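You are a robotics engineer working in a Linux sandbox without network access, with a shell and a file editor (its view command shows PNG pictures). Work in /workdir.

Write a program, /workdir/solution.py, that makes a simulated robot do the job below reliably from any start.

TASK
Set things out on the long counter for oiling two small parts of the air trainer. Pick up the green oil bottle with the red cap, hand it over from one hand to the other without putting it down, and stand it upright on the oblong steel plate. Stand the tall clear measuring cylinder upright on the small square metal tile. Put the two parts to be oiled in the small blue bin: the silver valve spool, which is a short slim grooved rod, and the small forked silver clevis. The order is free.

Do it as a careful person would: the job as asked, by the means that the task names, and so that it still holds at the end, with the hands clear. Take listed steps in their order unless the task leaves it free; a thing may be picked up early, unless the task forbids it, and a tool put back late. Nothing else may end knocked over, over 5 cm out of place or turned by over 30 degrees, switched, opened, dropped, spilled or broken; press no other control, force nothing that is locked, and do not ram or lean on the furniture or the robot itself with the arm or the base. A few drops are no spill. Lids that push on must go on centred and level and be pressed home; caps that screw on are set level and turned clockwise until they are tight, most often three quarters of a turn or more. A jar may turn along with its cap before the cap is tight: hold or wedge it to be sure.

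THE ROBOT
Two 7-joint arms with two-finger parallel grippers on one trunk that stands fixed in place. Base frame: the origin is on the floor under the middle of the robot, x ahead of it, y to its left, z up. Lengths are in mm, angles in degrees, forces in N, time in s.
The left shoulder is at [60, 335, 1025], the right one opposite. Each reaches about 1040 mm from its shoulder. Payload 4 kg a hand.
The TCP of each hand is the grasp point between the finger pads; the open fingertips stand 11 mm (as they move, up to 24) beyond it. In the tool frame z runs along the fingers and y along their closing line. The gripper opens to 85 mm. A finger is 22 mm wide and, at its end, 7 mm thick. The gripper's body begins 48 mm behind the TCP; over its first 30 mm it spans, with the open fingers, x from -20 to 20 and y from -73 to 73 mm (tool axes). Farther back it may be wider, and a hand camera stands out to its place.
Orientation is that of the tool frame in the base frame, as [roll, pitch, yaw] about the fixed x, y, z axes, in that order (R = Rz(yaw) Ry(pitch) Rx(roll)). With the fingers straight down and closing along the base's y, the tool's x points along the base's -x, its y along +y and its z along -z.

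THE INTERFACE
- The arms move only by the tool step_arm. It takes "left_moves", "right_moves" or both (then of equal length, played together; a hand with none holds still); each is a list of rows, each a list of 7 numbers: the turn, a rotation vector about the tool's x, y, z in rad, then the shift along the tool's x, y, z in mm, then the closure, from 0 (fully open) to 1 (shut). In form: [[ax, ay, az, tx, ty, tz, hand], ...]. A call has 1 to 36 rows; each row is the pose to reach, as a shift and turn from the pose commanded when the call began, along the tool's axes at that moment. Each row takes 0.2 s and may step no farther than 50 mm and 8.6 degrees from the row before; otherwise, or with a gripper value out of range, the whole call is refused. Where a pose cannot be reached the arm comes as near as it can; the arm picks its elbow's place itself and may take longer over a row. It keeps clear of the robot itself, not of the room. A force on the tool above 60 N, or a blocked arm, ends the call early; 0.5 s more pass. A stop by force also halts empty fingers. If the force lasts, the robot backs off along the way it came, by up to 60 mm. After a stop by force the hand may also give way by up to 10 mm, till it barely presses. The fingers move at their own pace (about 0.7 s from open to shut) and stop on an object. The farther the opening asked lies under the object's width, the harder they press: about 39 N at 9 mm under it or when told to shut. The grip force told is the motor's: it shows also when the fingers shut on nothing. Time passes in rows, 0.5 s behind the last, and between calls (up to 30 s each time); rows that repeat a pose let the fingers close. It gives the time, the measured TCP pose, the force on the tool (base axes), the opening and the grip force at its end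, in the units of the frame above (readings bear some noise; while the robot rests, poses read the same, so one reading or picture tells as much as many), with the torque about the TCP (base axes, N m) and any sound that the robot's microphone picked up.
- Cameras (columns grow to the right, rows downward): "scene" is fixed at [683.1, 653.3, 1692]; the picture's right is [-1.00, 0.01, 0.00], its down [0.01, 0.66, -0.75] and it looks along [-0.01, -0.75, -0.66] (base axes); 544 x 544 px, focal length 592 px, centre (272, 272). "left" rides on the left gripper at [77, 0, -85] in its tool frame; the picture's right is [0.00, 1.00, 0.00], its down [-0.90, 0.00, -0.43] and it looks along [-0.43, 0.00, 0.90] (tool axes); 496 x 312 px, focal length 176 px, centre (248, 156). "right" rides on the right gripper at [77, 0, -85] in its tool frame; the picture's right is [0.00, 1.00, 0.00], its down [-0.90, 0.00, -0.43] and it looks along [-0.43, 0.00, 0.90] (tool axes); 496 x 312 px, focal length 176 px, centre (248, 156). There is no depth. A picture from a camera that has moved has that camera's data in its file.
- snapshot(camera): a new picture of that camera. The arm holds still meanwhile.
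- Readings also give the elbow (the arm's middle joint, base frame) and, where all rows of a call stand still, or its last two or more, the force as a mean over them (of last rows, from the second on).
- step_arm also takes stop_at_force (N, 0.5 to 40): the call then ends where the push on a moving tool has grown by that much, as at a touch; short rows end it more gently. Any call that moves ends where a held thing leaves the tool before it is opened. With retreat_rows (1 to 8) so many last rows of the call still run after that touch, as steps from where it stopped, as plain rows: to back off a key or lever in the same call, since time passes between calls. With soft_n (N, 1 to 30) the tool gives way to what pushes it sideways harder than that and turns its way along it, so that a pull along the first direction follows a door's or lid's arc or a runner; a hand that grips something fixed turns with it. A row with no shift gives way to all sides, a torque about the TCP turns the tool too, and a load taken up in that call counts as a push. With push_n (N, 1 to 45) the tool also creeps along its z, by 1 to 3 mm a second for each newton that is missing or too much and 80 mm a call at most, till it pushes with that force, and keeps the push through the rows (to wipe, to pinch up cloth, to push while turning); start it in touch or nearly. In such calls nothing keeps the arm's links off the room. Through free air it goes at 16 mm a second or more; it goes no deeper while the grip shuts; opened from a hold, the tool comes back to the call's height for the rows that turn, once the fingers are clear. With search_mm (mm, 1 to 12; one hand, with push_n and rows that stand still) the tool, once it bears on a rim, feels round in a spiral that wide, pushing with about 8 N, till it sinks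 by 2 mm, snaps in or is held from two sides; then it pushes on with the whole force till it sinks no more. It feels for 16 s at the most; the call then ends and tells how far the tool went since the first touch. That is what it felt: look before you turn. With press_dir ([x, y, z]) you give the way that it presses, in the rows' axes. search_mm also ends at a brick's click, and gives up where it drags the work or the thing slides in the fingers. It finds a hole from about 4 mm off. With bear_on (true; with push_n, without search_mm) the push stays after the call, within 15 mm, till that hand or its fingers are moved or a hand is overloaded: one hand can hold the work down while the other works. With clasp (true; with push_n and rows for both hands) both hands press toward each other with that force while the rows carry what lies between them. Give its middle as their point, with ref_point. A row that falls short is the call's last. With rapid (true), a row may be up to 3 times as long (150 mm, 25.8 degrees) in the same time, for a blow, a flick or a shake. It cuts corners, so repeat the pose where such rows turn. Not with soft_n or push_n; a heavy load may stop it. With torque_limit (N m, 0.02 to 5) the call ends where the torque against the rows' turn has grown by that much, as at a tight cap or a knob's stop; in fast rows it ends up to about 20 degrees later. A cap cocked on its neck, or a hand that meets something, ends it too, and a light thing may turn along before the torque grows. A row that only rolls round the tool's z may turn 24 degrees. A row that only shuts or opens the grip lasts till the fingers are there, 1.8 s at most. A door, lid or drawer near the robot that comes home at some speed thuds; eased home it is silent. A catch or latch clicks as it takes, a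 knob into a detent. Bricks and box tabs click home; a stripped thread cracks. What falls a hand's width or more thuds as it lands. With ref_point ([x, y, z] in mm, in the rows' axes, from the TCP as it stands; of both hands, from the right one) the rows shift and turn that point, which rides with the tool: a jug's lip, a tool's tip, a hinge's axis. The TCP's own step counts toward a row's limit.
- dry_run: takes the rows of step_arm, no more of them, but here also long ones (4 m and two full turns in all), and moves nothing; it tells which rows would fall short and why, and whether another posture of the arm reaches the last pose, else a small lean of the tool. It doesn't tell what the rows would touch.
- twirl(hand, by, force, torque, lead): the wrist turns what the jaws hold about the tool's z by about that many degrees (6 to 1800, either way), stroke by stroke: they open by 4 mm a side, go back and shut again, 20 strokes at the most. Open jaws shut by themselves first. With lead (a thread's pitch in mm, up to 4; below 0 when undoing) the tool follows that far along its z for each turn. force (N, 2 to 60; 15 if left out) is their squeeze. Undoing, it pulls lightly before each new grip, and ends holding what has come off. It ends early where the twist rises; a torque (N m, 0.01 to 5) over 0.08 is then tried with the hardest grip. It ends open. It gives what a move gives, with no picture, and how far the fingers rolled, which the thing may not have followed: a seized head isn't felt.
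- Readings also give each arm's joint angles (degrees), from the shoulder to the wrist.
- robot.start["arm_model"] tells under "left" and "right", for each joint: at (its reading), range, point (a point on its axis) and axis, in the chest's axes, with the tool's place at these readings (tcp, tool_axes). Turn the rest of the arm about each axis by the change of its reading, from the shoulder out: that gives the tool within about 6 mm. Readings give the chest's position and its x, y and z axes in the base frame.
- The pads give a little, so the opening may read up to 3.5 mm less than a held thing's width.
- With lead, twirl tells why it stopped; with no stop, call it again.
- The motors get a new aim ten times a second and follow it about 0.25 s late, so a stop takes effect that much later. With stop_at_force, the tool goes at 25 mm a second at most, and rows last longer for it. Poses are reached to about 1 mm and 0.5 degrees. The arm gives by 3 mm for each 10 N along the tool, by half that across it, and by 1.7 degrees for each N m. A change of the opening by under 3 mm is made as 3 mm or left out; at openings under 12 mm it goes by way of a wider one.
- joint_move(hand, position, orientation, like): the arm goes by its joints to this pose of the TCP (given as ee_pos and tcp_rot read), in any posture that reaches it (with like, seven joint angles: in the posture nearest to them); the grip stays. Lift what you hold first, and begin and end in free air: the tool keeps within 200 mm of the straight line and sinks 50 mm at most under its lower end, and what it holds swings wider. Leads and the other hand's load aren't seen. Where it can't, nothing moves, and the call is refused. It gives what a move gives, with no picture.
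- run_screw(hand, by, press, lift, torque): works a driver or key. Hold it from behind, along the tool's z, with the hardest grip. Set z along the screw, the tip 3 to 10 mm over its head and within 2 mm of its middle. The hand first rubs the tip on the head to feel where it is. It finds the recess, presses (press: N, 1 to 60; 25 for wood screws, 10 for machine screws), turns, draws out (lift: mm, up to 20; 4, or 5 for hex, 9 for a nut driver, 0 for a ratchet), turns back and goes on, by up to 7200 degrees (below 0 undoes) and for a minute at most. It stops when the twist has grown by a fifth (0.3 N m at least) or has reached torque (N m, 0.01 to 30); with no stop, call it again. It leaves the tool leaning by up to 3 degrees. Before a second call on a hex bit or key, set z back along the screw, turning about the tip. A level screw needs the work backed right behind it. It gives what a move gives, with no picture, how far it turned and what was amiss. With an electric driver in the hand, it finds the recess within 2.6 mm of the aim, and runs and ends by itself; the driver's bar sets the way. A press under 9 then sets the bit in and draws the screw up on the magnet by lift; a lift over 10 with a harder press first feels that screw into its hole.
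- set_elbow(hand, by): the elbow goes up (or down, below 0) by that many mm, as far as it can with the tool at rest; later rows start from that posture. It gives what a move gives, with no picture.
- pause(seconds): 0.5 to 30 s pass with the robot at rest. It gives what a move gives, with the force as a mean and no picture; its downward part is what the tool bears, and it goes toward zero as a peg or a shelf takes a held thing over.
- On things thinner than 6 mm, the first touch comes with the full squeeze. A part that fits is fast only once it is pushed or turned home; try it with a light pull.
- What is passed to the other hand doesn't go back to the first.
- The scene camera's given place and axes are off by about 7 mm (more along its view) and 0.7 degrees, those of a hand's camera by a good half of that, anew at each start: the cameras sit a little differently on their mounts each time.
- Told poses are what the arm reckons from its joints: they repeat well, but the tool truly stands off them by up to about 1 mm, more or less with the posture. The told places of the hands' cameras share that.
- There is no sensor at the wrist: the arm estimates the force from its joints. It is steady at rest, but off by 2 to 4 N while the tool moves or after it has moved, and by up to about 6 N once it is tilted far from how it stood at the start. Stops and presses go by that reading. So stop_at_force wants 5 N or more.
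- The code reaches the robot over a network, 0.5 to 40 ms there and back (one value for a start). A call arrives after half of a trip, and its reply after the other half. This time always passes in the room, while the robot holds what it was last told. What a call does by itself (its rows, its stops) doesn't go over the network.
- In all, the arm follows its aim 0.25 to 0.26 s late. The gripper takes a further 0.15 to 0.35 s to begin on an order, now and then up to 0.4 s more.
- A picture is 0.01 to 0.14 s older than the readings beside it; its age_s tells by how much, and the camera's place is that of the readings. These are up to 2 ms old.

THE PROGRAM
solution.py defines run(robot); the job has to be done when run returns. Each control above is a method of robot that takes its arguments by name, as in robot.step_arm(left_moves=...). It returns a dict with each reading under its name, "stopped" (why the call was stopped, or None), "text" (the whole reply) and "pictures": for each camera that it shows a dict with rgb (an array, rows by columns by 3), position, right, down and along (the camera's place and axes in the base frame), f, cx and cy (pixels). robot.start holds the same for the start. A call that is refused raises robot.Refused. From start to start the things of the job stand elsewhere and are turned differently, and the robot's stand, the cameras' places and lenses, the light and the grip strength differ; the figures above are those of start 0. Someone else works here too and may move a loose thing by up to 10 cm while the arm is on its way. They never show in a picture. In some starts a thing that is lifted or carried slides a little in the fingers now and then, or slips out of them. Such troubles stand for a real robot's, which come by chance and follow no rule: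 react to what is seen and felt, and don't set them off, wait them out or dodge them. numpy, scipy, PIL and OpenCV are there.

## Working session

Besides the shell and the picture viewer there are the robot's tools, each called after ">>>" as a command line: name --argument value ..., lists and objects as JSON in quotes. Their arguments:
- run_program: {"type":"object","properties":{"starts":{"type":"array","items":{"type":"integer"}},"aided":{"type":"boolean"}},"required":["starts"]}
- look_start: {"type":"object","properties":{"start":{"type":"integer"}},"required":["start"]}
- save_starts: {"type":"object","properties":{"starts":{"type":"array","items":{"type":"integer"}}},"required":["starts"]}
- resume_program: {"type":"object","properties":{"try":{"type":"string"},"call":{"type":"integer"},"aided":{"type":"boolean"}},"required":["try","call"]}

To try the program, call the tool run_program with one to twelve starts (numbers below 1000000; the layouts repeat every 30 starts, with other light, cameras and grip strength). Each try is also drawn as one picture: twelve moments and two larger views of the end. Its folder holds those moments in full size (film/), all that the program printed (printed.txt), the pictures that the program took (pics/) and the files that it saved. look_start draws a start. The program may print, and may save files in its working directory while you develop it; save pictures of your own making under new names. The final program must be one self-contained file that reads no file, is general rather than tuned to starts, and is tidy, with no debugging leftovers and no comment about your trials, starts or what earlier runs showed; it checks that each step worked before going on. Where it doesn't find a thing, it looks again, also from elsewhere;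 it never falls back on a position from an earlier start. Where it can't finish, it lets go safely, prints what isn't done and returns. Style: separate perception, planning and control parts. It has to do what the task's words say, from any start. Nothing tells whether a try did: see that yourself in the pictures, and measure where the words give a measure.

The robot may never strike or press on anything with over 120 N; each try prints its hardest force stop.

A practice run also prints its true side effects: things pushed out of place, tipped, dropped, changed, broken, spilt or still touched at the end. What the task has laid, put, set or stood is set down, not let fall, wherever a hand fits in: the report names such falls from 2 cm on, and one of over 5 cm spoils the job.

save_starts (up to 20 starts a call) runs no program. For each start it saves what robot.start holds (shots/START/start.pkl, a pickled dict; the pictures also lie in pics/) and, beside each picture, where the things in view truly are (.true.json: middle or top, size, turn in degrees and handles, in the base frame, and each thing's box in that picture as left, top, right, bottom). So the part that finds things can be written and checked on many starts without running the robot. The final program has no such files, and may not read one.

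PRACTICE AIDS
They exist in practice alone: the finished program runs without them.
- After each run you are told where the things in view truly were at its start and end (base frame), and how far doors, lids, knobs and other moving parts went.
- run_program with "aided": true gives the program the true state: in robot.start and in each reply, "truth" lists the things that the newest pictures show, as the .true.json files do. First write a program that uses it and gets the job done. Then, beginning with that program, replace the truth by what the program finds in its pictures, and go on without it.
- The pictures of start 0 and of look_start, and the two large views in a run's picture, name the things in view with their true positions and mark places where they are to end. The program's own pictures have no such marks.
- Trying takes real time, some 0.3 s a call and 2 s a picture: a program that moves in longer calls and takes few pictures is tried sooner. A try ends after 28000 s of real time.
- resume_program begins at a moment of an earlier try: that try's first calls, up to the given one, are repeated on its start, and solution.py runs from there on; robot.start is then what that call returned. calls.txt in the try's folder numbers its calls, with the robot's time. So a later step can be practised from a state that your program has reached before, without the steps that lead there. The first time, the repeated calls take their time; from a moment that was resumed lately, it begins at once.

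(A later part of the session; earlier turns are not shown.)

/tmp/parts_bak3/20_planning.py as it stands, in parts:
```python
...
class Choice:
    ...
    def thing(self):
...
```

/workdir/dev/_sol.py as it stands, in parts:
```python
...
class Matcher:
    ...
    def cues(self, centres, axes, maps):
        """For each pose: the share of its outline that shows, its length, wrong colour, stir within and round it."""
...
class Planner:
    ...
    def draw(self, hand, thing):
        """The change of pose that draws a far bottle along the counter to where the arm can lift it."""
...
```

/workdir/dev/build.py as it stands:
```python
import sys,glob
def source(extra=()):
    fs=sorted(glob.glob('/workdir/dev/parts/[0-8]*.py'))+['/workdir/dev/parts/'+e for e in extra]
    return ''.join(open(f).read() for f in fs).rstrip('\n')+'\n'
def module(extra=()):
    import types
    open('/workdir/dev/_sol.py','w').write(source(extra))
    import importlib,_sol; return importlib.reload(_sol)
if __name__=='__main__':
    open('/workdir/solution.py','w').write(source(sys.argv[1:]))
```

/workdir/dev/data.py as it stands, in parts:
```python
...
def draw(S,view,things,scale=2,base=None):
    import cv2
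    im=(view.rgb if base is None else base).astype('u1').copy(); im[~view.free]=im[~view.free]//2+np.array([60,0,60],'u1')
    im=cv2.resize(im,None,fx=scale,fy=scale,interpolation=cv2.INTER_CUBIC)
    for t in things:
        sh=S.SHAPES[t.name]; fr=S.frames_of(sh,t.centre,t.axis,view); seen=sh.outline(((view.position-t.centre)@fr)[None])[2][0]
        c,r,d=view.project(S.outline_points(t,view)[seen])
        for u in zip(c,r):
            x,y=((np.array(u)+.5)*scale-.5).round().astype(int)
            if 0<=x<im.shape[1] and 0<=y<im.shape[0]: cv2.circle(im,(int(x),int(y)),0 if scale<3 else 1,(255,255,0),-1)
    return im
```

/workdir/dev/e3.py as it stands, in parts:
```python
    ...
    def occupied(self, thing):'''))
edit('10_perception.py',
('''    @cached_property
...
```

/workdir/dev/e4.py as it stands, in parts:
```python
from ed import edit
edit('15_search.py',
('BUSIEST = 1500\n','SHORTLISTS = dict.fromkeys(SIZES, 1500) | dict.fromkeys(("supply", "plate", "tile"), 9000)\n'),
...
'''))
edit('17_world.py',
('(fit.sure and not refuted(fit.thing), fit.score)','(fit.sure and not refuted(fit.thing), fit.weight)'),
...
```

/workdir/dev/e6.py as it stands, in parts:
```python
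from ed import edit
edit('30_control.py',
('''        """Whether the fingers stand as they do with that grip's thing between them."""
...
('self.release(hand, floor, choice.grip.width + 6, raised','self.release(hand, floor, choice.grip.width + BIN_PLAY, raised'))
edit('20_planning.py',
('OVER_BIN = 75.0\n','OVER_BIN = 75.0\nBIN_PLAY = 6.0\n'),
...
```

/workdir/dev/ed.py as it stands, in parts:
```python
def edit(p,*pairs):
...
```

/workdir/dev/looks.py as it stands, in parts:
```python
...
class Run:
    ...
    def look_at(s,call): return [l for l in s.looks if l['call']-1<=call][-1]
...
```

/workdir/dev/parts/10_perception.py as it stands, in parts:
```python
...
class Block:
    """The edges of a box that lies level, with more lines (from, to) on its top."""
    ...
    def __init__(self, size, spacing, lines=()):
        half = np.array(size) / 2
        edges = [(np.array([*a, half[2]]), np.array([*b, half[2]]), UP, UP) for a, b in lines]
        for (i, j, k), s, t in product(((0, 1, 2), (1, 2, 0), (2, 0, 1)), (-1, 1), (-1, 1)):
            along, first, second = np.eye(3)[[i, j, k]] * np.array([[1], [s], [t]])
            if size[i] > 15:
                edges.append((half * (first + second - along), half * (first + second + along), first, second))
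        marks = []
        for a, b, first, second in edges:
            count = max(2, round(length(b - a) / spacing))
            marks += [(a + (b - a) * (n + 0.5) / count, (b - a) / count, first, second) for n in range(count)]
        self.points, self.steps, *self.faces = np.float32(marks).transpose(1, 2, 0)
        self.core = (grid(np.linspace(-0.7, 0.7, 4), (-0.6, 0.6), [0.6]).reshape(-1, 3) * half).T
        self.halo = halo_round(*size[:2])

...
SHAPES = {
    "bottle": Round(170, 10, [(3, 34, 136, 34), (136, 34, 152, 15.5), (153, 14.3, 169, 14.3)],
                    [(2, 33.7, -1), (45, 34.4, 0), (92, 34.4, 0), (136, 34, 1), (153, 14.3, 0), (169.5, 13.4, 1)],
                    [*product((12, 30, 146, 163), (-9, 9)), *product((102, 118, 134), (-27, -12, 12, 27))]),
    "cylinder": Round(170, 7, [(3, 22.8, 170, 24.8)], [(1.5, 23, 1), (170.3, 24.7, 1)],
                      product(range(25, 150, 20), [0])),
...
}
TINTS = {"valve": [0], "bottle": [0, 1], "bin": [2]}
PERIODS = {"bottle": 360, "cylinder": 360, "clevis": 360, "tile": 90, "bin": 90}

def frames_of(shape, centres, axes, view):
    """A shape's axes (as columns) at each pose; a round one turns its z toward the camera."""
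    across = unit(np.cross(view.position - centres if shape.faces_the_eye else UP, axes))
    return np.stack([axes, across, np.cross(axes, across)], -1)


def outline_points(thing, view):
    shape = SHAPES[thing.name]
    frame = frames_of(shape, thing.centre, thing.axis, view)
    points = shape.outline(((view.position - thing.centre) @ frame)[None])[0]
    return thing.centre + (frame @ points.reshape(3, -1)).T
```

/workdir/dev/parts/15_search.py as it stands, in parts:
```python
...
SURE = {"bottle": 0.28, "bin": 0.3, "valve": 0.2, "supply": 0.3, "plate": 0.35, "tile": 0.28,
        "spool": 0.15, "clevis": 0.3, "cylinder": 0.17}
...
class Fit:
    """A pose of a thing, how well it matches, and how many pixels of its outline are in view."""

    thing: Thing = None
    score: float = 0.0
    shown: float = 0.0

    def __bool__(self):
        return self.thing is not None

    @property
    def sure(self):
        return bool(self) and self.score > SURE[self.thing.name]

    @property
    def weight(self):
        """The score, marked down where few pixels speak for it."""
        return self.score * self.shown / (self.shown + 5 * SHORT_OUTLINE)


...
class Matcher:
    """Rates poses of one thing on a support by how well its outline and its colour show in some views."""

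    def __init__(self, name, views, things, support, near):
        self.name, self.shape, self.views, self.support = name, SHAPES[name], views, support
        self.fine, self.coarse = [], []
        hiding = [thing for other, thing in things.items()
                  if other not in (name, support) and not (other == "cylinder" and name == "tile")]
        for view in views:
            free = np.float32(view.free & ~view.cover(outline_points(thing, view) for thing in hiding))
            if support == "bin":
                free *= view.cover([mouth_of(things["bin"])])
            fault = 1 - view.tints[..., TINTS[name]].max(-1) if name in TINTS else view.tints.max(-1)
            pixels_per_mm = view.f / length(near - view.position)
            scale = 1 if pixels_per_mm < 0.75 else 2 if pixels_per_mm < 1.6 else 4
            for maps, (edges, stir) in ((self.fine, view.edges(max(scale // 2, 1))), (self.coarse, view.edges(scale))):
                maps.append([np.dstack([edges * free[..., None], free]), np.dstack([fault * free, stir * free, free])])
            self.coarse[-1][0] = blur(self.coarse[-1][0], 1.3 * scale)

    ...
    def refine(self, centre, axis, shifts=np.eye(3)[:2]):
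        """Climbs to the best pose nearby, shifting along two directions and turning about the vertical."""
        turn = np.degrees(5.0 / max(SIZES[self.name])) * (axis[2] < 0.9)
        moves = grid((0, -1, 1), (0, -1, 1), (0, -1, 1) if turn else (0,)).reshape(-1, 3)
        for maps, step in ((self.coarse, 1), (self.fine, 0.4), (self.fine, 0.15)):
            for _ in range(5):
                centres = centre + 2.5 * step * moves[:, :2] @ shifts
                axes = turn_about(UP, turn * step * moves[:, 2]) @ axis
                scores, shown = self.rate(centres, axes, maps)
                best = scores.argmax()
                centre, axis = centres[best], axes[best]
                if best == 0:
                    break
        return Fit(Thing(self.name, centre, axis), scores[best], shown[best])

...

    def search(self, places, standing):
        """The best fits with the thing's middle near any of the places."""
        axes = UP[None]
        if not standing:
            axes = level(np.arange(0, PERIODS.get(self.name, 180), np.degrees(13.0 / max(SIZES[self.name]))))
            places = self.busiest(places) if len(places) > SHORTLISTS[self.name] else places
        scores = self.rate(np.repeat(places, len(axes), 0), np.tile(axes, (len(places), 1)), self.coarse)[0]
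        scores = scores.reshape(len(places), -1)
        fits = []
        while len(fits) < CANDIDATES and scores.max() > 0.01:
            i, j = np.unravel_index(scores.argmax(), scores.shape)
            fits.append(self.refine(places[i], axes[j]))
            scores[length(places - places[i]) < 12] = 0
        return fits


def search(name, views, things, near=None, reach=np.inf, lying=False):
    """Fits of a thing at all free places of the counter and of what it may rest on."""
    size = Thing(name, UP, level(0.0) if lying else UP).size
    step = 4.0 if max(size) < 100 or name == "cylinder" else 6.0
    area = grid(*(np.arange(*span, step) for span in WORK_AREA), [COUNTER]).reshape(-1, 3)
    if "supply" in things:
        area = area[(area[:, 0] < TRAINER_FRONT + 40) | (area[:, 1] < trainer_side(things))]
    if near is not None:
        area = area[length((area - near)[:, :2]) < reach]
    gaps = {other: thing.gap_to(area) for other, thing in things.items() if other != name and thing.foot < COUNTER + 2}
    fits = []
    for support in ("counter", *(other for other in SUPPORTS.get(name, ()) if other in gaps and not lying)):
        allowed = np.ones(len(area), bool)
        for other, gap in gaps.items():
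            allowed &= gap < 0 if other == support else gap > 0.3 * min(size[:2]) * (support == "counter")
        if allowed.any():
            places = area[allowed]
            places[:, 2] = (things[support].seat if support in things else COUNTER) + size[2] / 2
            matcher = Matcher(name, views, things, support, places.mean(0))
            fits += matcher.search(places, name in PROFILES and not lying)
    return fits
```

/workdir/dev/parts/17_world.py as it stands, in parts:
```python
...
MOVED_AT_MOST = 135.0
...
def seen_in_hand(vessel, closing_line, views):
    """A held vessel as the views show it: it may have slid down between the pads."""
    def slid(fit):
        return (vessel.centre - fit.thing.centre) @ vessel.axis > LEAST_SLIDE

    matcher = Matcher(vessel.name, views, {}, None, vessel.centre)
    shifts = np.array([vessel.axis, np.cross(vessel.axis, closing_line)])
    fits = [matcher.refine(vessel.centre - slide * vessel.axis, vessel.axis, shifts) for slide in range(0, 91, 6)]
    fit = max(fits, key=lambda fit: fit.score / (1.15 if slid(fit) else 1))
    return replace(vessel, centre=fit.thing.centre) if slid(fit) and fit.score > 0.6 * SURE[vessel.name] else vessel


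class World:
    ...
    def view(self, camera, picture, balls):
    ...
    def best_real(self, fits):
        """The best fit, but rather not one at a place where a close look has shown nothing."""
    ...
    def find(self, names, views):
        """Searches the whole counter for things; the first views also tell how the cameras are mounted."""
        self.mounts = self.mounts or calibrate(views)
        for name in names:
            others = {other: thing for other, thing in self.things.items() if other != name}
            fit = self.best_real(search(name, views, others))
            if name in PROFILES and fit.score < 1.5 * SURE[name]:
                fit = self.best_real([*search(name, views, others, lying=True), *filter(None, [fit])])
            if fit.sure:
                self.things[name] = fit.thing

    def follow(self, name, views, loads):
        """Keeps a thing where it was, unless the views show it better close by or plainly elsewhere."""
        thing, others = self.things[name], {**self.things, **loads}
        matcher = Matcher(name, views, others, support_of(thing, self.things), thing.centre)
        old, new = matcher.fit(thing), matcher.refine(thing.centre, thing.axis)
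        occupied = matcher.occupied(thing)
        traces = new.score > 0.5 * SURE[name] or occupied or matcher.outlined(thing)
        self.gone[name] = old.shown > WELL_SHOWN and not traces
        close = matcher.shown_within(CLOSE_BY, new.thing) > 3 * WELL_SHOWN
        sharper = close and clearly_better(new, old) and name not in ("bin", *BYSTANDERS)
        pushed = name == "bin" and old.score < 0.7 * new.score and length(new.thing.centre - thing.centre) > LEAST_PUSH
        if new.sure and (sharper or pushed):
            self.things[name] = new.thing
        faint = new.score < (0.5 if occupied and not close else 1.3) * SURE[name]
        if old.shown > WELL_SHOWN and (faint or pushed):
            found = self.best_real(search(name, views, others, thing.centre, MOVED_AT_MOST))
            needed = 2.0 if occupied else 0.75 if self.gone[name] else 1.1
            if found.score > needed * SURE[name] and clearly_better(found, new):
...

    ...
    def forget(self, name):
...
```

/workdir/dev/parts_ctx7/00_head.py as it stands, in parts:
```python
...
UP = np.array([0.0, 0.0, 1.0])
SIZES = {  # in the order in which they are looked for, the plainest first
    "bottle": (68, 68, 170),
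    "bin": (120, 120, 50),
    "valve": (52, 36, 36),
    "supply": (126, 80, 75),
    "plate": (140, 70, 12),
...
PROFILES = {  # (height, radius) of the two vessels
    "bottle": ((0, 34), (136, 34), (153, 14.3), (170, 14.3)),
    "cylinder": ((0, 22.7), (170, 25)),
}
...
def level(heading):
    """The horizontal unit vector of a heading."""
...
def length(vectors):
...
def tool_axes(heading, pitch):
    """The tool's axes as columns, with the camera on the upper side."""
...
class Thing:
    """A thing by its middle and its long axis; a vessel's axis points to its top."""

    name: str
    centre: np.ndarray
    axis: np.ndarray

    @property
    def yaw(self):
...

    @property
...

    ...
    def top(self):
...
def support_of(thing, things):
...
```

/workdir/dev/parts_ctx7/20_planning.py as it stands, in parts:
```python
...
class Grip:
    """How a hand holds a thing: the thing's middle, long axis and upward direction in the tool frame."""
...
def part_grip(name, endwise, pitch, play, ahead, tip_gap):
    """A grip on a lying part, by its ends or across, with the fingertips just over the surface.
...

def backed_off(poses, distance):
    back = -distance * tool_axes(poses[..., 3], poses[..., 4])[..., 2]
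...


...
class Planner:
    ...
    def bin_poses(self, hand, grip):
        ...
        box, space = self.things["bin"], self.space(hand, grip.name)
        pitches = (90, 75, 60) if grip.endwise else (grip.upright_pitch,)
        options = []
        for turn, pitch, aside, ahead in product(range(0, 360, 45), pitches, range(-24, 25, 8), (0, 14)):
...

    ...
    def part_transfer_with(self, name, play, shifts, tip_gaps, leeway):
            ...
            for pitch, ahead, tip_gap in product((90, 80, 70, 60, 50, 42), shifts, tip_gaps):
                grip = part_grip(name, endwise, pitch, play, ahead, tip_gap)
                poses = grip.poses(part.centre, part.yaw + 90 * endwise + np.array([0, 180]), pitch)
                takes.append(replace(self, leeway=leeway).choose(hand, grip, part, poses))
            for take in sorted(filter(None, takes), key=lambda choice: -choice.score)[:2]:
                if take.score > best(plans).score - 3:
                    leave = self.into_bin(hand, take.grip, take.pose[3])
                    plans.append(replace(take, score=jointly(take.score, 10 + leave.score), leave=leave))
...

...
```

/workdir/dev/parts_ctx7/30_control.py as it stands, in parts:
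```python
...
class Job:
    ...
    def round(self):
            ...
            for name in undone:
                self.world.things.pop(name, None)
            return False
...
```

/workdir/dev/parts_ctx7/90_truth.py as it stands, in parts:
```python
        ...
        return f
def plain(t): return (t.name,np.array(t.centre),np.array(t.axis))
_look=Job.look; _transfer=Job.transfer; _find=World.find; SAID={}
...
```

View /workdir/dev/m0.png

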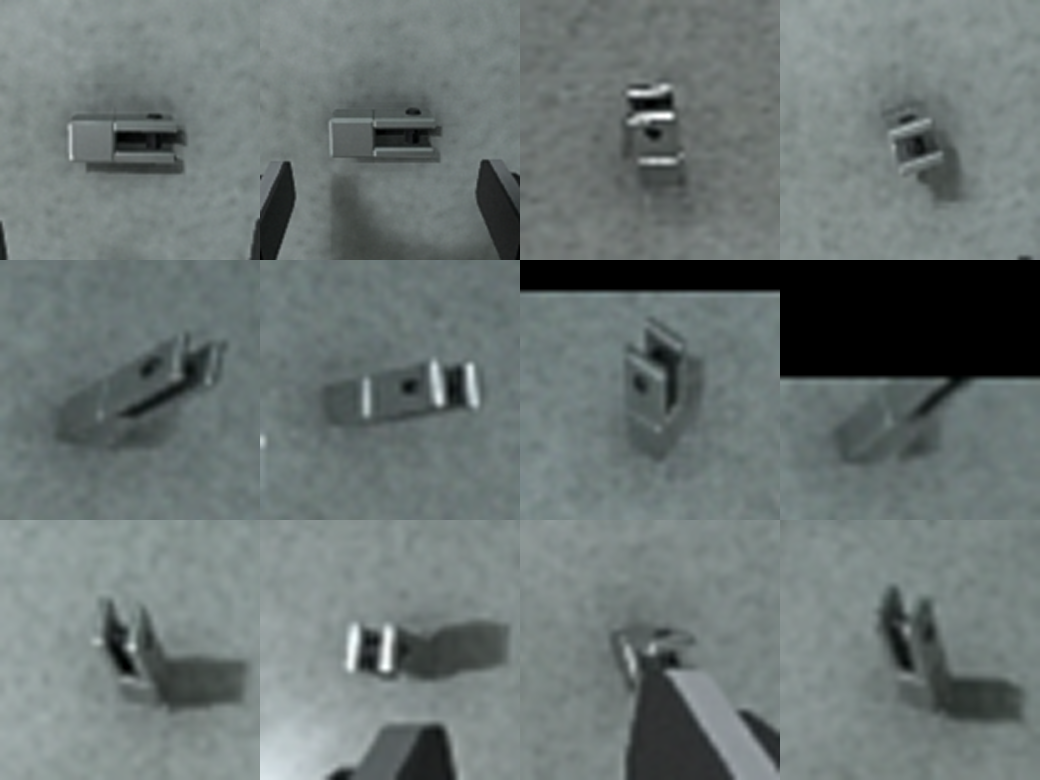

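```bash
cd /workdir/dev; export OMP_NUM_THREADS=1 OPENBLAS_NUM_THREADS=1; cat > /tmp/e.py <<'E'
from ed import edit
edit('00_head.py',
('''    """A thing by its middle and its long axis; a vessel's axis points to its top."""

    name: str
    centre: np.ndarray
    axis: np.ndarray
''','''    """A thing by its middle and its long axis.

    A vessel's axis points to its top; that of a part that stands on end lies across it.
    """

    name: str
    centre: np.ndarray
    axis: np.ndarray
    on_end: bool = False
'''),
('''    @property
    def size(self):
        size = np.array(SIZES[self.name], float)
        return size[::-1] if self.name in PROFILES and not self.standing else size
''','''    @property
    def lying(self):
        return self.name in PROFILES and not self.standing

    @property
    def size(self):
        size = np.array(SIZES[self.name], float)
        return size[::-1] if self.lying or self.on_end else size
'''))
edit('10_perception.py',
('''TINTS = {''','''CLEVIS_ON_END = Block((20, 20, 50), 5, [((-10, -5.5), (10, -5.5)), ((-10, 5.5), (10, 5.5))])
TINTS = {'''),
('''def frames_of(''','''def shape_of(thing):
    return CLEVIS_ON_END if thing.on_end else SHAPES[thing.name]


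def frames_of('''),
('''    shape = SHAPES[thing.name]
    frame''','''    shape = shape_of(thing)
    frame'''))
edit('15_search.py',
('''    def __init__(self, name, views, things, support, near):
        self.name, self.shape, self.views, self.support = name, SHAPES[name], views, support
        self.fine, self.coarse = [], []
''','''    def __init__(self, guess, views, things, support):
        self.guess, self.shape, self.views, self.support = guess, shape_of(guess), views, support
        self.name = name = guess.name
        self.fine, self.coarse = [], []
'''),
('length(near - view.position)','length(guess.centre - view.position)'),
('Fit(Thing(self.name, centre, axis), scores[best]','Fit(replace(self.guess, centre=centre, axis=axis), scores[best]'),
('''    def search(self, places, standing):''','''    def search(self, places):'''),
('''        if not standing:''','''        if not self.guess.standing:'''),
('''def search(name, views, things, near=None, reach=np.inf, lying=False):
    """Fits of a thing at all free places of the counter and of what it may rest on."""
    size = Thing(name, UP, level(0.0) if lying else UP).size
''','''def postures(name):
    """A thing as it usually rests, and then as it may have landed after a fall."""
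    nowhere, flat = np.zeros(3), level(0.0)
    if name in PROFILES:
        return Thing(name, nowhere, UP), Thing(name, nowhere, flat)
    return [Thing(name, nowhere, flat, on_end) for on_end in {False, name == "clevis"}]


def search(guess, views, things, reach=np.inf):
    """Fits of a thing in the posture of a guess, at all free places of the counter and of what it may rest on."""
    name, size = guess.name, guess.size
'''),
('''    if near is not None:
        area = area[length((area - near)[:, :2]) < reach]
''','''    area = area[length((area - guess.centre)[:, :2]) < reach]
'''),
('if other in gaps and not lying))','if other in gaps and not guess.lying))'),
('''            matcher = Matcher(name, views, things, support, places.mean(0))
            fits += matcher.search(places, name in PROFILES and not lying)
''','''            fits += Matcher(replace(guess, centre=places.mean(0)), views, things, support).search(places)
'''))
edit('15_search.py',
('''    nowhere, flat = np.zeros(3), level(0.0)
    if name in PROFILES:
        return Thing(name, nowhere, UP), Thing(name, nowhere, flat)
    return [Thing(name, nowhere, flat, on_end) for on_end in {False, name == "clevis"}]
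''','''    flat = Thing(name, np.zeros(3), level(0.0))
    if name in PROFILES:
        return [replace(flat, axis=UP), flat]
    return [flat, replace(flat, on_end=True)] if name == "clevis" else [flat]
'''))
edit('17_world.py',
('Matcher(vessel.name, views, {}, None, vessel.centre)','Matcher(vessel, views, {}, None)'),
('''            fit = self.best_real(search(name, views, others))
            if name in PROFILES and fit.score < 1.5 * SURE[name]:
                fit = self.best_real([*search(name, views, others, lying=True), *filter(None, [fit])])
''','''            fit = Fit()
            for guess in postures(name):
                if fit.score < 1.5 * SURE[name]:
                    fit = self.best_real([*search(guess, views, others), *filter(None, [fit])])
'''),
('Matcher(name, views, others, support_of(thing, self.things), thing.centre)','Matcher(thing, views, others, support_of(thing, self.things))'),
('search(name, views, others, thing.centre, MOVED_AT_MOST)','search(thing, views, others, MOVED_AT_MOST)'))
edit('20_planning.py',
('''def backed_off(''','''def toppling_grip(name, pitch, play):
    """A grip round a part that stands on end. With the fingers upright it leans so far that it will lie down."""
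    axes = tool_axes(0.0, pitch)
    return Grip(name, SIZES[name][1], np.array([0.0, 0, 12]), UP @ axes, -axes[0], -0.3 * abs(pitch - 40), play)


def backed_off('''),
('''else (grip.upright_pitch,)
''','''else (min(grip.upright_pitch, 90),)
'''),
('''                grip = part_grip(name, endwise, pitch, play, ahead, tip_gap)
                poses = grip.poses(part.centre, part.yaw + 90 * endwise + np.array([0, 180]), pitch)
''','''                grip = part_grip(name, endwise, pitch, play, ahead, tip_gap)
                if part.on_end:
                    pitch -= 30
                    grip = toppling_grip(name, pitch, play)
                poses = grip.poses(part.centre, part.yaw + 90 * endwise + np.array([0, 180]), pitch)
'''))
E
PYTHONPATH=.:$PYTHONPATH python3 /tmp/e.py; sed -i 's/def plain(t): return (t.name,np.array(t.centre),np.array(t.axis))/def plain(t): return (t.name,np.array(t.centre),np.array(t.axis),t.on_end)/' parts/90_truth.py; grep -ln "Matcher(\|S.search(" *.py; cat t_surv.py t_surv2.py t_replay.py
```

```text
_sol.py
e3.py
inhand_pic.py
t_bin.py
t_bin2.py
t_cues.py
t_find.py
t_gate.py
t_hand.py
t_hands2.py
t_hands3.py
t_hands4.py
t_inhand.py
t_part.py
t_rank.py
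t_surv.py
t_surv2.py
t_track.py
thing_pic.py
import sys,build,data,numpy as np,cv2
np.set_printoptions(precision=0,suppress=True,linewidth=200)
S=build.module()
run=sys.argv[1]; names=sys.argv[2:]
V,E=data.calibrated(S,run,upto=22); views=[v[1] for v in V][:9]; T=data.truth(S,V[-1][2])
print(E)
for name in names:
    things={n:t for n,t in T.items() if list(S.SIZES).index(n)<list(S.SIZES).index(name)}
    F=sorted(S.search(name,views,things),key=lambda f:-f.score)
    print(name,'truth',T[name].centre,T[name].yaw)
    for f in F[:4]: 
        m=S.Matcher(name,views,things,S.support_of(f.thing,things),f.thing.centre)
        print('  %.2f'%f.score,f.thing.centre,'%.0f'%f.thing.yaw,'shown %.0f'%f.shown,['%.2f'%x[0] for x in m.cues(f.thing.centre[None],f.thing.axis[None],m.fine)])
    m=S.Matcher(name,views,things,S.support_of(T[name],things),T[name].centre); f=m.refine(T[name].centre,T[name].axis)
    print('  at truth %.2f'%f.score,f.thing.centre,['%.2f'%x[0] for x in m.cues(f.thing.centre[None],f.thing.axis[None],m.fine)])
    for v,mp in zip(views,m.fine):
        e=m.evidence(v,*mp,f.thing.centre[None],f.thing.axis[None])[0]
        print('     ',v.camera,'%.2f of %.0f'%(e[0]/(e[1]+1e-9),e[1]))
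ims=[cv2.resize(data.draw(S,v,[T[n] for n in names],1),(496,312)) for v in views]
cv2.imwrite('m0.png',np.vstack([np.hstack(ims[i:i+3]) for i in (0,3,6)])[...,::-1])
import sys,time,glob,os,pickle,build,data,numpy as np
from multiprocessing import Pool
np.set_printoptions(precision=0,suppress=True,linewidth=200)
S=build.module()
import cv2; cv2.setNumThreads(1)
def runs():
    R={}
    for f in sorted(glob.glob('/workdir/runs/*/log.pkl')):
        r=f.split('/')[-2]; n,s=r.split('_start')
        if int(n)>=7 and int(n) not in (10,11,13,14,15): R[int(s)]=r
    return [R[s] for s in sorted(R)]
def one(run):
    V,E=data.calibrated(S,run,upto=22); views=[v[1] for v in V][:9]; T=data.truth(S,V[8][2]); out={}
    for name in S.SIZES:
        if name not in T: continue
        things={n:t for n,t in T.items() if list(S.SIZES).index(n)<list(S.SIZES).index(name)}
        t=time.time(); F=S.search(name,views,things); t=time.time()-t
        m=S.Matcher(name,views,things,S.support_of(T[name],things),T[name].centre); f=m.refine(T[name].centre,T[name].axis)
        out[name]=dict(t=t,true=(f.score,f.shown,S.length(f.thing.centre-T[name].centre)),F=[(f.score,f.shown,S.length(f.thing.centre-T[name].centre),f.thing.centre) for f in F])
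    return out
def report(R,names,weight=lambda s,n:s):
    for n in names:
        rows=[]
        for run,r in R.items():
            if n not in r: continue
            F=r[n]['F']; good=max([weight(f[0],f[1]) for f in F if f[2]<(8 if n not in S.BYSTANDERS else 15)]+[0]); bad=max([(weight(f[0],f[1]),f[1],tuple(f[3].round())) for f in F if f[2]>(8 if n not in S.BYSTANDERS else 15)]+[(0,0,0)])
            rows.append((bad[0]/(good+1e-6),run,good,bad,r[n]['true'],r[n]['t']))
        rows.sort(key=lambda x:-x[0]); g=[x[2] for x in rows]; b=[x[3][0] for x in rows]
        print(f'{n:9s} n={len(rows)} true min {min(g):.2f} med {np.median(g):.2f} shown min {min(x[4][1] for x in rows):.0f}| false max {max(b):.2f} med {np.median(b):.2f} | {np.mean([x[5] for x in rows]):.1f}s')
        for x in rows[:4]:
            if x[0]>0.6: print(f'     ratio {min(x[0],9):.2f} {x[1]} good {x[2]:.2f} (at truth {x[4][0]:.2f}/{x[4][1]:.0f}) bad {x[3][0]:.2f}/{x[3][1]:.0f} at',np.array(x[3][2]))
if __name__=='__main__':
    rs=runs()
    with Pool(2) as p: R=dict(zip(rs,p.map(one,rs,1)))
    pickle.dump(R,open(sys.argv[1],'wb')); report(R,S.SIZES)
"""replays the looks of runs through the tracker: false alarms with true beliefs; recall with displaced beliefs"""
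import build,looks,sys,glob,os,pickle,time,numpy as np
S=build.module(); np.set_printoptions(precision=1,suppress=True,linewidth=200)
def one(run):
    R=looks.Run(S,run); rng=np.random.default_rng(0); out=[]; B=R.things(R.looks[0]); W=S.World(); t0=time.process_time(); spent=0
    for li,lk in enumerate(R.looks):
        call=lk['call']-1; T=R.truth(call,9999); fresh=R.truth(call,3); V=R.views(lk); held=R.held(lk,'held_after'); names={g.name for g in held.values()}
        T['supply']=B['supply']; T['valve']=B['valve']
        loads={g.name:g.thing_at(*R.tool(call,h)) for h,g in held.items()}; things={n:t for n,t in T.items() if n not in names}
        things={n:(t if n in B and n in S.BYSTANDERS else S.Thing(n,t.centre+1.5*S.level(rng.uniform(0,360)),t.axis)) for n,t in things.items()}
        W.things=dict(things); t0=time.process_time(); W.update(V,loads,None); spent+=time.process_time()-t0
        tcps=[R.tool(call,h)[0] for h in S.HANDS]
        for n,t in things.items():
            if n not in fresh or (n in S.PROFILES and not t.standing): continue
            d=S.length(W.things[n].centre-T[n].centre); near=min(S.length(p-t.centre) for p in tcps)
            out.append(dict(kind='stay',run=run,call=call,name=n,d=d,gone=bool(W.gone[n]),near=near,sup=S.support_of(t,things)))
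        for n,t in things.items():
            if n not in fresh or (n in S.PROFILES and not t.standing) or S.support_of(t,things) not in('counter','supply'): continue
            near=min(S.length(p-t.centre) for p in tcps)
            if (near>190 and li%6) or any(S.support_of(o,things)==n for o in things.values()): continue
            for k in range(30):
                dist=rng.uniform(25,100); c=t.centre+dist*S.level(rng.uniform(0,360)); p=S.Thing(n,c,t.axis if t.standing else S.level(t.yaw+rng.uniform(-15,15)))
                sup=S.support_of(t,things)
                if (things[sup].gap_to(c)<-10 if sup!='counter' else c[0]>470 and all(o.gap_to(c)>max(S.SIZES[n][:2])/2 for m,o in things.items() if m!=n) and c[1]<S.trainer_side(things)-50):
                    W.things={**things,n:p}; W.follow(n,V,loads)
                    out.append(dict(kind='move',run=run,call=call,name=n,d=S.length(W.things[n].centre-T[n].centre),went=S.length(W.things[n].centre-c),dist=dist,gone=bool(W.gone[n]),near=near)); break
    print(run,'cpu per look %.2f'%(spent/len(R.looks)),flush=True)
    return out
def report(D):
    for n in S.SIZES:
        A=[r for r in D if r['name']==n and r['kind']=='stay']
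        bad=[r for r in A if r['d']>6]; gone=[r for r in A if r['gone']]
        print(n,len(A),'false moves',[(r['run'][-3:],r['call'],round(r['d'])) for r in bad][:8],len(bad),'false gone',[(r['run'][-3:],r['call'],round(r['near'])) for r in gone][:6],len(gone))
        for lo,hi in((0,190),(190,1e9)):
            M=[r for r in D if r['name']==n and r['kind']=='move' and lo<r['near']<=hi]
            if M: print('    near' if lo==0 else '    far ',len(M),'found',sum(r['d']<7 for r in M),'gone',sum(r['d']>=7 and r['gone'] for r in M),'wrong jump',sum(r['d']>=7 and r['went']>20 for r in M),'missed',[(r['run'][-3:],r['call'],round(r['dist'])) for r in M if r['d']>=7 and not r['gone']][:6*(lo==0)])
if __name__=='__main__':
    from multiprocessing import Pool
    runs=[os.path.basename(r) for a in sys.argv[1:] for r in sorted(glob.glob('/workdir/runs/'+a))]
    with Pool(2) as p: D=sum(p.map(one,runs,1),[])
    pickle.dump(D,open('/tmp/replay.pkl','wb')); report(D)
```

```bash
cd /workdir/dev; export OMP_NUM_THREADS=1 OPENBLAS_NUM_THREADS=1; cat > t_end.py <<'E'
import build,looks,numpy as np,cv2,data,time
S=build.module(); np.set_printoptions(precision=1,suppress=True,linewidth=200)
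R=looks.Run(S,'025_start100'); V=[R.view(c) for c in (197,199,201,203,206,208,210,212,213)]
things=R.things(R.look_at(193),'after'); print(list(things)); shown=[]
for g in S.postures('clevis'):
    t=time.time(); F=sorted(S.search(g,V,things),key=lambda f:-f.weight); print(time.time()-t)
    for f in F[:4]:
        m=S.Matcher(f.thing,V,things,S.support_of(f.thing,things))
        print('  %.2f'%f.score,f.thing.centre,'%.0f'%f.thing.yaw,'shown %.0f'%f.shown,['%.2f'%x[0] for x in m.cues(f.thing.centre[None],f.thing.axis[None],m.fine)])
    shown.append(F[0].thing)
ims=[cv2.resize(data.draw(S,v,shown,1),(496,312)) for v in V]
cv2.imwrite('m0.png',np.vstack([np.hstack(ims[i:i+3]) for i in (0,3,6)])[...,::-1])
E
python3 t_end.py
```

```text
['bin', 'valve', 'supply', 'plate', 'tile', 'spool', 'bottle', 'cylinder']
3.816115617752075
  0.26 [649.1  73.8 910. ] -112 shown 195 ['0.22', '195.20', '0.00', '0.66', '0.13']
  0.25 [594.6   2.4 910. ] 157 shown 198 ['0.27', '197.59', '0.00', '0.68', '0.23']
  0.23 [642.5  56.8 910. ] -113 shown 180 ['0.22', '179.64', '0.00', '0.62', '0.15']
  0.18 [ 861.2 -122.4  922. ] -166 shown 297 ['0.01', '5.61', '0.00', '0.23', '0.15']
3.3757758140563965
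  0.31 [ 713.  -314.1  925.5] 172 shown 884 ['0.36', '883.60', '0.00', '0.92', '0.38']
  0.31 [ 713.  -314.   925.5] 173 shown 884 ['0.35', '884.12', '0.00', '0.92', '0.38']
  0.24 [527.  123.1 928.5] 67 shown 98 ['0.00', '89.89', '0.00', '0.32', '0.13']
  0.21 [532.9 138.2 928.5] 71 shown 102 ['-0.01', '73.75', '0.00', '0.28', '0.13']Traceback (most recent call last):
  File "/workdir/dev/t_end.py", line 11, in <module>
    ims=[cv2.resize(data.draw(S,v,shown,1),(496,312)) for v in V]
                    ~~~~~~~~~^^^^^^^^^^^^^
  File "/workdir/dev/data.py", line 27, in draw
    c,r,d=view.project(S.outline_points(t,view)[seen])
                       ~~~~~~~~~~~~~~~~~~~~~~~~^^^^^^
IndexError: boolean index did not match indexed array along axis 0; size of axis is 80 but size of corresponding boolean axis is 86
```

View /workdir/dev/m0.png

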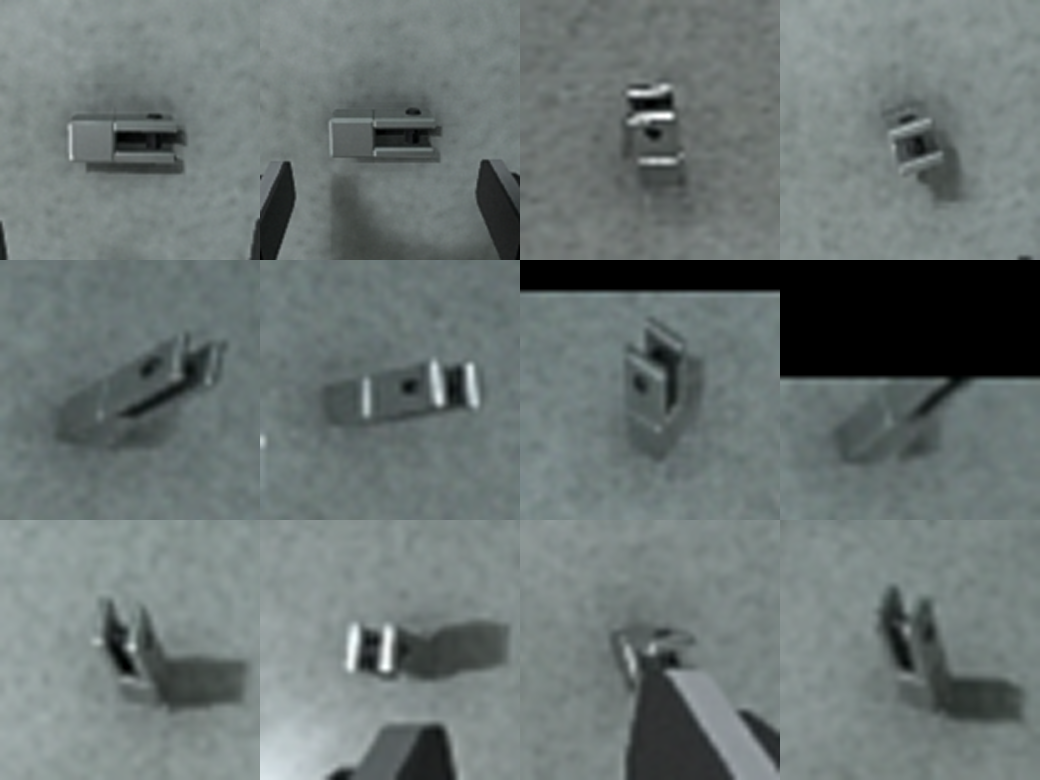

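```bash
cd /workdir/dev; export OMP_NUM_THREADS=1 OPENBLAS_NUM_THREADS=1; sed -i 's/S.SHAPES\[t.name\]/S.shape_of(t)/' data.py; sed -i 's/self.halo = halo_round(\*size\[:2\])/self.halo = halo_round(*np.maximum(size[:2], size[2]))/' parts/10_perception.py; sed -i 's/key=lambda f:-f.weight/key=lambda f:-f.score/' t_end.py; python3 t_end.py
```

```text
['bin', 'valve', 'supply', 'plate', 'tile', 'spool', 'bottle', 'cylinder']
4.272814035415649
  0.36 [881.6 337.5 910. ] -13 shown 73 ['0.32', '73.21', '0.00', '0.84', '0.25']
  0.32 [872.  340.1 910. ] -13 shown 90 ['0.31', '90.33', '0.01', '0.86', '0.29']
  0.27 [946.1 321.  910. ] 165 shown 128 ['0.31', '127.80', '0.00', '0.61', '0.21']
  0.26 [649.1  73.8 910. ] -112 shown 195 ['0.22', '195.20', '0.00', '0.66', '0.13']
3.642534017562866
  0.54 [ 712.9 -314.1  925.5] 173 shown 883 ['0.36', '883.29', '0.00', '0.93', '0.16']
  0.54 [ 713.  -314.1  925.5] -8 shown 884 ['0.36', '883.60', '0.00', '0.92', '0.16']
  0.54 [ 713.  -314.1  925.5] 172 shown 884 ['0.36', '883.67', '0.00', '0.92', '0.16']
  0.54 [ 713.  -314.4  925.5] 173 shown 881 ['0.35', '881.35', '0.00', '0.92', '0.16']
```

View /workdir/dev/m0.png

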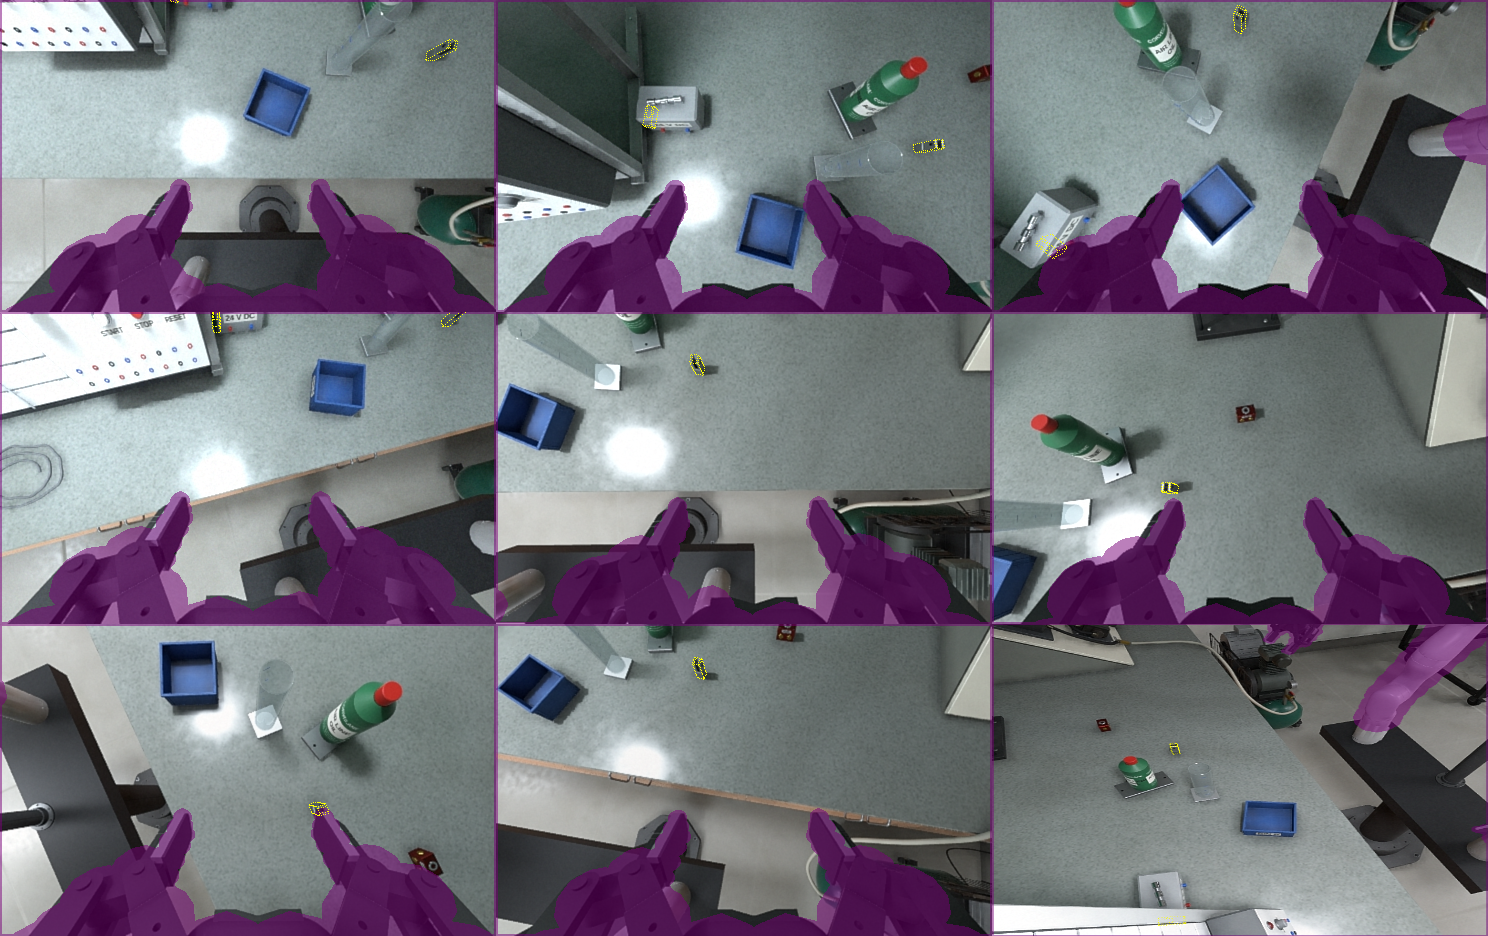

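```bash
cd /workdir/dev; export OMP_NUM_THREADS=1 OPENBLAS_NUM_THREADS=1; cat > /tmp/e.py <<'E'
from ed import edit
edit('17_world.py',('if fit.score < 1.5 * SURE[name]:','if fit.weight < 1.2 * SURE[name]:'))
edit('30_control.py',('self.world.things.pop(name, None)','self.world.forget(name)'))
E
PYTHONPATH=.:$PYTHONPATH python3 /tmp/e.py; python3 lint.py; python3 resume.py 025_start100 193 left -
```

```text
2104 lines
unused def run
long function grasp 39
undefined set()
0 triple blanks
['# The things and the robot', 'SIZES = {  # in the order in which they are looked for, the plainest first', 'PROFILES = {  # (height, radius) of the two vessels', "# Perception: pictures and the cameras' true places", "# Perception: the things' outlines", '# Perception: finding things', '# Perception: keeping track of the things', '# Planning: the arms', "ARM_WEIGHTS = (18.2, 20.4, 11.1)  # the arm's weight as shared out to its elbow, wrist and TCP", '# Planning: free space and paths', "OVER_RIM = 2.0  # a part skims the bin's rim, so that it can't fall far into the bin", "FURNITURE = [(-10, 0, 0, 0, 0, 60, 0, 2000), (1100, -1330, 0, 500, 500, 0, 0, 2000)]  # the trunk, the counter's end", '# Planning: grips and the order of the work', "PART_GRIPS = (  # the fingers' play, shifts, gaps and leeway: roomy grips first, then those for tight places", '# Ways to take and to leave things', '# Whole transfers', '# The order', '# Control: the arms', '# Control: the job', '# Looking', '# Moving', '# Skills', '# The whole']
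```

>>> resume_program --try "025_start100" --call 193 --aided true

```text
start 100: the program ran to its end; ended at 586 s after 339 calls; force stops 0; side effects: none; picture: runs/026_start100/film.png
truly, at the start (base frame, mm): air tool oil can middle [794.0, -535.0, 985.0], turned -152.0 degrees; steel slide plate middle [833.0, -169.0, 906.0], turned 12.0 degrees; measuring cylinder middle [552.0, -162.0, 985.0], turned 170.0 degrees; polished metal tile middle [696.0, -79.0, 904.0], turned -93.0 degrees; valve spool middle [880.0, 270.0, 983.0], turned -90.0 degrees; bin blue top [584.0, 86.0, 903.0], turned 157.0 degrees; rod clevis middle [707.0, -318.0, 910.0], turned -28.0 degrees; parts bin middle [584.0, 86.0, 925.0], turned 157.0 degrees
truly, at the end (base frame, mm): air tool oil can middle [831.0, -168.0, 997.0], turned -91.0 degrees; steel slide plate middle [833.0, -169.0, 906.0], turned 12.0 degrees; measuring cylinder middle [695.0, -79.0, 994.0], turned -177.0 degrees; polished metal tile middle [696.0, -79.0, 904.0], turned -93.0 degrees; valve spool middle [570.0, 91.0, 911.0], turned -18.0 degrees; bin blue top [578.0, 110.0, 903.0], turned 162.0 degrees; rod clevis middle [590.0, 122.0, 913.0], turned -153.0 degrees; counter reset button middle [703.0, 420.0, 1108.0], slid to -0.0 (shut 0.0, open 5.0); relay box stop button middle [703.0, 475.0, 1108.0], slid to -0.0 (shut 0.0, open 5.0); relay box start button middle [703.0, 530.0, 1108.0], slid to -0.0 (shut 0.0, open 5.0)
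truly, parts that move: counter reset button slides from 0 (shut) to 5 (open) mm: -0 at the start, -0 to -0 on the way, -0 at the end; relay box stop button slides from 0 (shut) to 5 (open) mm: -0 at the start, -0 to -0 on the way, -0 at the end; relay box start button slides from 0 (shut) to 5 (open) mm: -0 at the start, -0 to -0 on the way, -0 at the end; fourth cupboard left door turns from 0 (shut) to 100 (open) degrees: 0 at the start, 0 to 0 on the way, 0 at the end
20 clevis r 31 
Planning anew: the bin has moved, so the clevis may hang lower than reckoned.
Trying again: the right hand has no free way for the clevis.
Trying again: the right hand has no free way for the clevis.
  call 79 moved bin [ 7.9 14.1  0. ]
99 clevis r -12 
193 spool l -1 
Planning anew: the left hand has no hold of the spool.
241 spool l -2 
  call 292 WRONG bin [ 5.6 -2.6  0. ] tilt 0
  call 296 moved bin [-11.9   1.5   0. ]
  call 296 moved clevis [-10.4   1.4   0. ]
calls 340 looks 64 cpu 79
```

```bash
cd /workdir/dev; export OMP_NUM_THREADS=1 OPENBLAS_NUM_THREADS=1; python3 show.py 026_start100 20 100 clevis | grep -v "snap [lr]"; cat binlog.py
```

```text
20 snap scene  | [ 714. -315.  925.] y130 t90 age0
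21 step_ r t288 [ 350.  -499.6 1229.7] [-35.  10.] F [-0.2  1.3 -0.7] o 43.9 0.1   | [ 714. -315.  925.] y130 t90 age0
22 joint r t291 [ 476.8 -537.2 1087.2] [-23.6 -12.5] F [-1.8 -0.6  0.4] o 43.9 0.1   | [ 714. -315.  925.] y130 t90 age0
23 snap scene  | [ 714. -315.  925.] y130 t90 age0
26 joint r t294 [ 613.1 -414.9 1028.6] [-35.2 -10.6] F [-1.4  0.2  2. ] o 43.9 0.1   | [ 714. -315.  925.] y130 t90 age0
27 snap scene  | [ 714. -315.  925.] y130 t90 age0
30 joint r t297 [ 651.3 -304.9  999.8] [-40.   -8.4] F [0.3 0.2 0.4] o 43.9 0.2   | [ 714. -315.  925.] y130 t90 age0
31 snap scene  | [ 714. -315.  925.] y130 t90 age0
34 step_ r t300 [ 682.9 -309.9  961.4] [-40.   -8.4] F [-0.5  1.5  1.6] o 43.9 0.0   | [ 714. -315.  925.] y130 t90 age0
35 snap scene  | [ 714. -315.  925.] y130 t90 age0
38 step_ r t303 [ 706.  -313.7  934.7] [-39.9 -10.9] F [-0.7  1.4  0.2] o 43.9 0.1   | [ 714. -315.  925.] y130 t90 age0
39 step_ r t305 [ 705.9 -313.7  934.7] [-39.9 -10.8] F [-1.   1.5  0.4] o 24.8 0.1   | [ 714. -315.  925.] y130 t90 age0
40 step_ r t306 [ 705.9 -313.6  934.7] [-39.9 -10.8] F [-0.8  2.   0.3] o 19.9 20.3   | [ 714. -315.  925.] y-162 t90 age0
41 step_ r t307 [ 706.1 -313.4  948.9] [-39.9 -10.8] F [-2.   0.6 -1.7] o 19.9 20.5   | [ 714. -315.  940.] y179 t90 age0
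42 snap scene  | [ 714. -315.  940.] y170 t90 age0
45 step_ r t313 [ 632.2 -229.7  988.7] [-30.2 -25. ] F [-1.2  0.1  0.2] o 19.9 20.9   | [ 638. -232.  978.] y-26 t80 age0
46 snap scene  | [ 638. -232.  978.] y-26 t80 age0
49 step_ r t317 [589.9 -49.  988.1] [-12.4 -49.7] F [-0.1 -0.5 -0.3] o 19.9 21.0   | [592. -51. 976.] y-49 t63 age0
50 snap scene  | [592. -51. 976.] y-49 t63 age0
53 step_ r t320 [580.4  -3.5 990.7] [ -7.6 -56.6] F [ 0.9  1.3 -1.5] o 19.9 21.2   | [582.  -5. 979.] y-57 t58 age0
54 snap scene  | [582.  -5. 979.] y-57 t58 age0
57 step_ r t321 [578.1   7.6 988.6] [ -6.9 -57.6] F [-0.2  0.5 -0.2] o 19.9 21.0   | [579.   6. 974.] y-58 t60 age0
58 snap scene  | [579.   7. 974.] y-58 t60 age0
61 step_ r t323 [574.6  19.6 989.4] [ -5.3 -59.8] F [ 0.   0.6 -0.5] o 19.9 20.4   | [575.  19. 975.] y-60 t59 age0
62 snap scene  | [575.  19. 975.] y-60 t58 age0
65 snap scene  | [576.  18. 975.] y-60 t58 age0
68 snap scene  | [576.  18. 975.] y-60 t58 age0
71 snap scene  | [576.  18. 975.] y-60 t58 age0
74 step_ r t332 [575.2  20.  946.6] [ -5.2 -59.8] F [1.  0.4 2.4] o 19.9 20.5 stopped in row 25 (right hand): the force on the tool changed by as mu  | [576.  19. 932.] y-60 t58 age0
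75 step_ r t334 [575.2  19.8 946.6] [ -5.2 -59.8] F [1.1 0.2 1.8] o 44.4 0.1   | [583.   7. 910.] y-59 t0 age0
76 step_ r t336 [ 571.    26.2 1031.3] [ -5.2 -59.8] F [ 0.6  0.8 -0.6] o 44.4 0.1   | [583.   7. 910.] y-59 t0 age0
77 snap scene  | [583.   7. 910.] y-59 t0 age0
80 joint r t342 [ 543.6 -353.1 1165.3] [ -2.7 -25.2] F [ 0.7  0.6 -1.3] o 44.4 0.0   | [583.   7. 910.] y-59 t0 age0
81 joint r t347 [ 350.  -500.3 1230.4] [-34.8   9.8] F [ 0.1  0.8 -0.7] o 44.4 0.1   | [583.   7. 910.] y-59 t0 age0
82 joint l t352 [ 430.   149.9 1249.9] [-24.7  -0.1] F [0.6 1.2 0.9] o 82.8 0.1   | [583.   7. 910.] y-59 t0 age0
84 joint l t354 [ 670.1  130.2 1219.6] [-34.8  -8.2] F [1.8 0.6 1.2] o 82.8 0.0   | [583.   7. 910.] y-59 t0 age0
86 joint l t358 [ 560.1   10.  1210.4] [-27.8 -64.9] F [-0.2  1.   0.6] o 83.2 0.0   | [583.   7. 910.] y-59 t0 age0
88 joint l t361 [ 359.4  379.7 1229.9] [-35.1 -15.1] F [-0.9  0.   1.3] o 83.2 0.1   | [583.   7. 910.] y-59 t0 age0
90 step_ r t363 [ 350.1 -500.1 1230.3] [-35.2   9.9] F [0.  0.7 0.4] o 85.2 0.0   | [583.   7. 910.] y-59 t0 age0
91 joint r t366 [ 430.4 -430.  1250.1] [-24.8   0.2] F [-2.  -0.8 -0.3] o 85.2 0.0   | [583.   7. 910.] y-59 t0 age0
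93 joint r t368 [ 620.7 -470.3 1229.5] [-39.9  -9.9] F [-1.3  2.1  0.1] o 85.2 0.2   | [583.   7. 910.] y-59 t0 age0
95 joint r t372 [ 580.3 -229.9 1209.3] [-28.   64.8] F [ 0.  -1.3 -1.1] o 85.2 0.0   | [583.   7. 910.] y-59 t0 age0
97 joint r t375 [ 349.6 -499.8 1229.5] [-35.  10.] F [-0.9 -0.3 -0.6] o 85.2 0.0   | [583.   7. 910.] y-59 t0 age0
99 snap scene  | [583.   7. 910.] y-59 t0 age0
100 step_ r t385 [ 350.  -499.6 1229.6] [-35.   10.1] F [-0.6 -0.5 -0.6] o 44.4 0.0   | [583.   7. 910.] y-59 t0 age0
import pickle,numpy as np,sys
np.set_printoptions(precision=1,suppress=True,linewidth=200)
run,a,b,h,part=sys.argv[1],int(sys.argv[2]),int(sys.argv[3]),sys.argv[4],sys.argv[5]
L=pickle.load(open(f'/workdir/runs/{run}/log.pkl','rb')); K=pickle.load(open(f'/workdir/runs/{run}/looks.pkl','rb'))
bel={k['call']-1:k for k in K}
for i in range(a,b):
    n,k,r,T=L[i]
    if 'left_ee_pos' in r:
        T=L[i+3][3] if i+3<len(L) else T; B=bel.get(i+3)
        print(i,n[:4],np.array(r[h+'_ee_pos']),np.round(r[h+'_tcp_rot'][1:]),'|',np.int32(T[part]['centre']),'bin',np.int32(T['bin']['centre'][:2]),'bel',B['after']['bin'][1][:2] if B else '')
```

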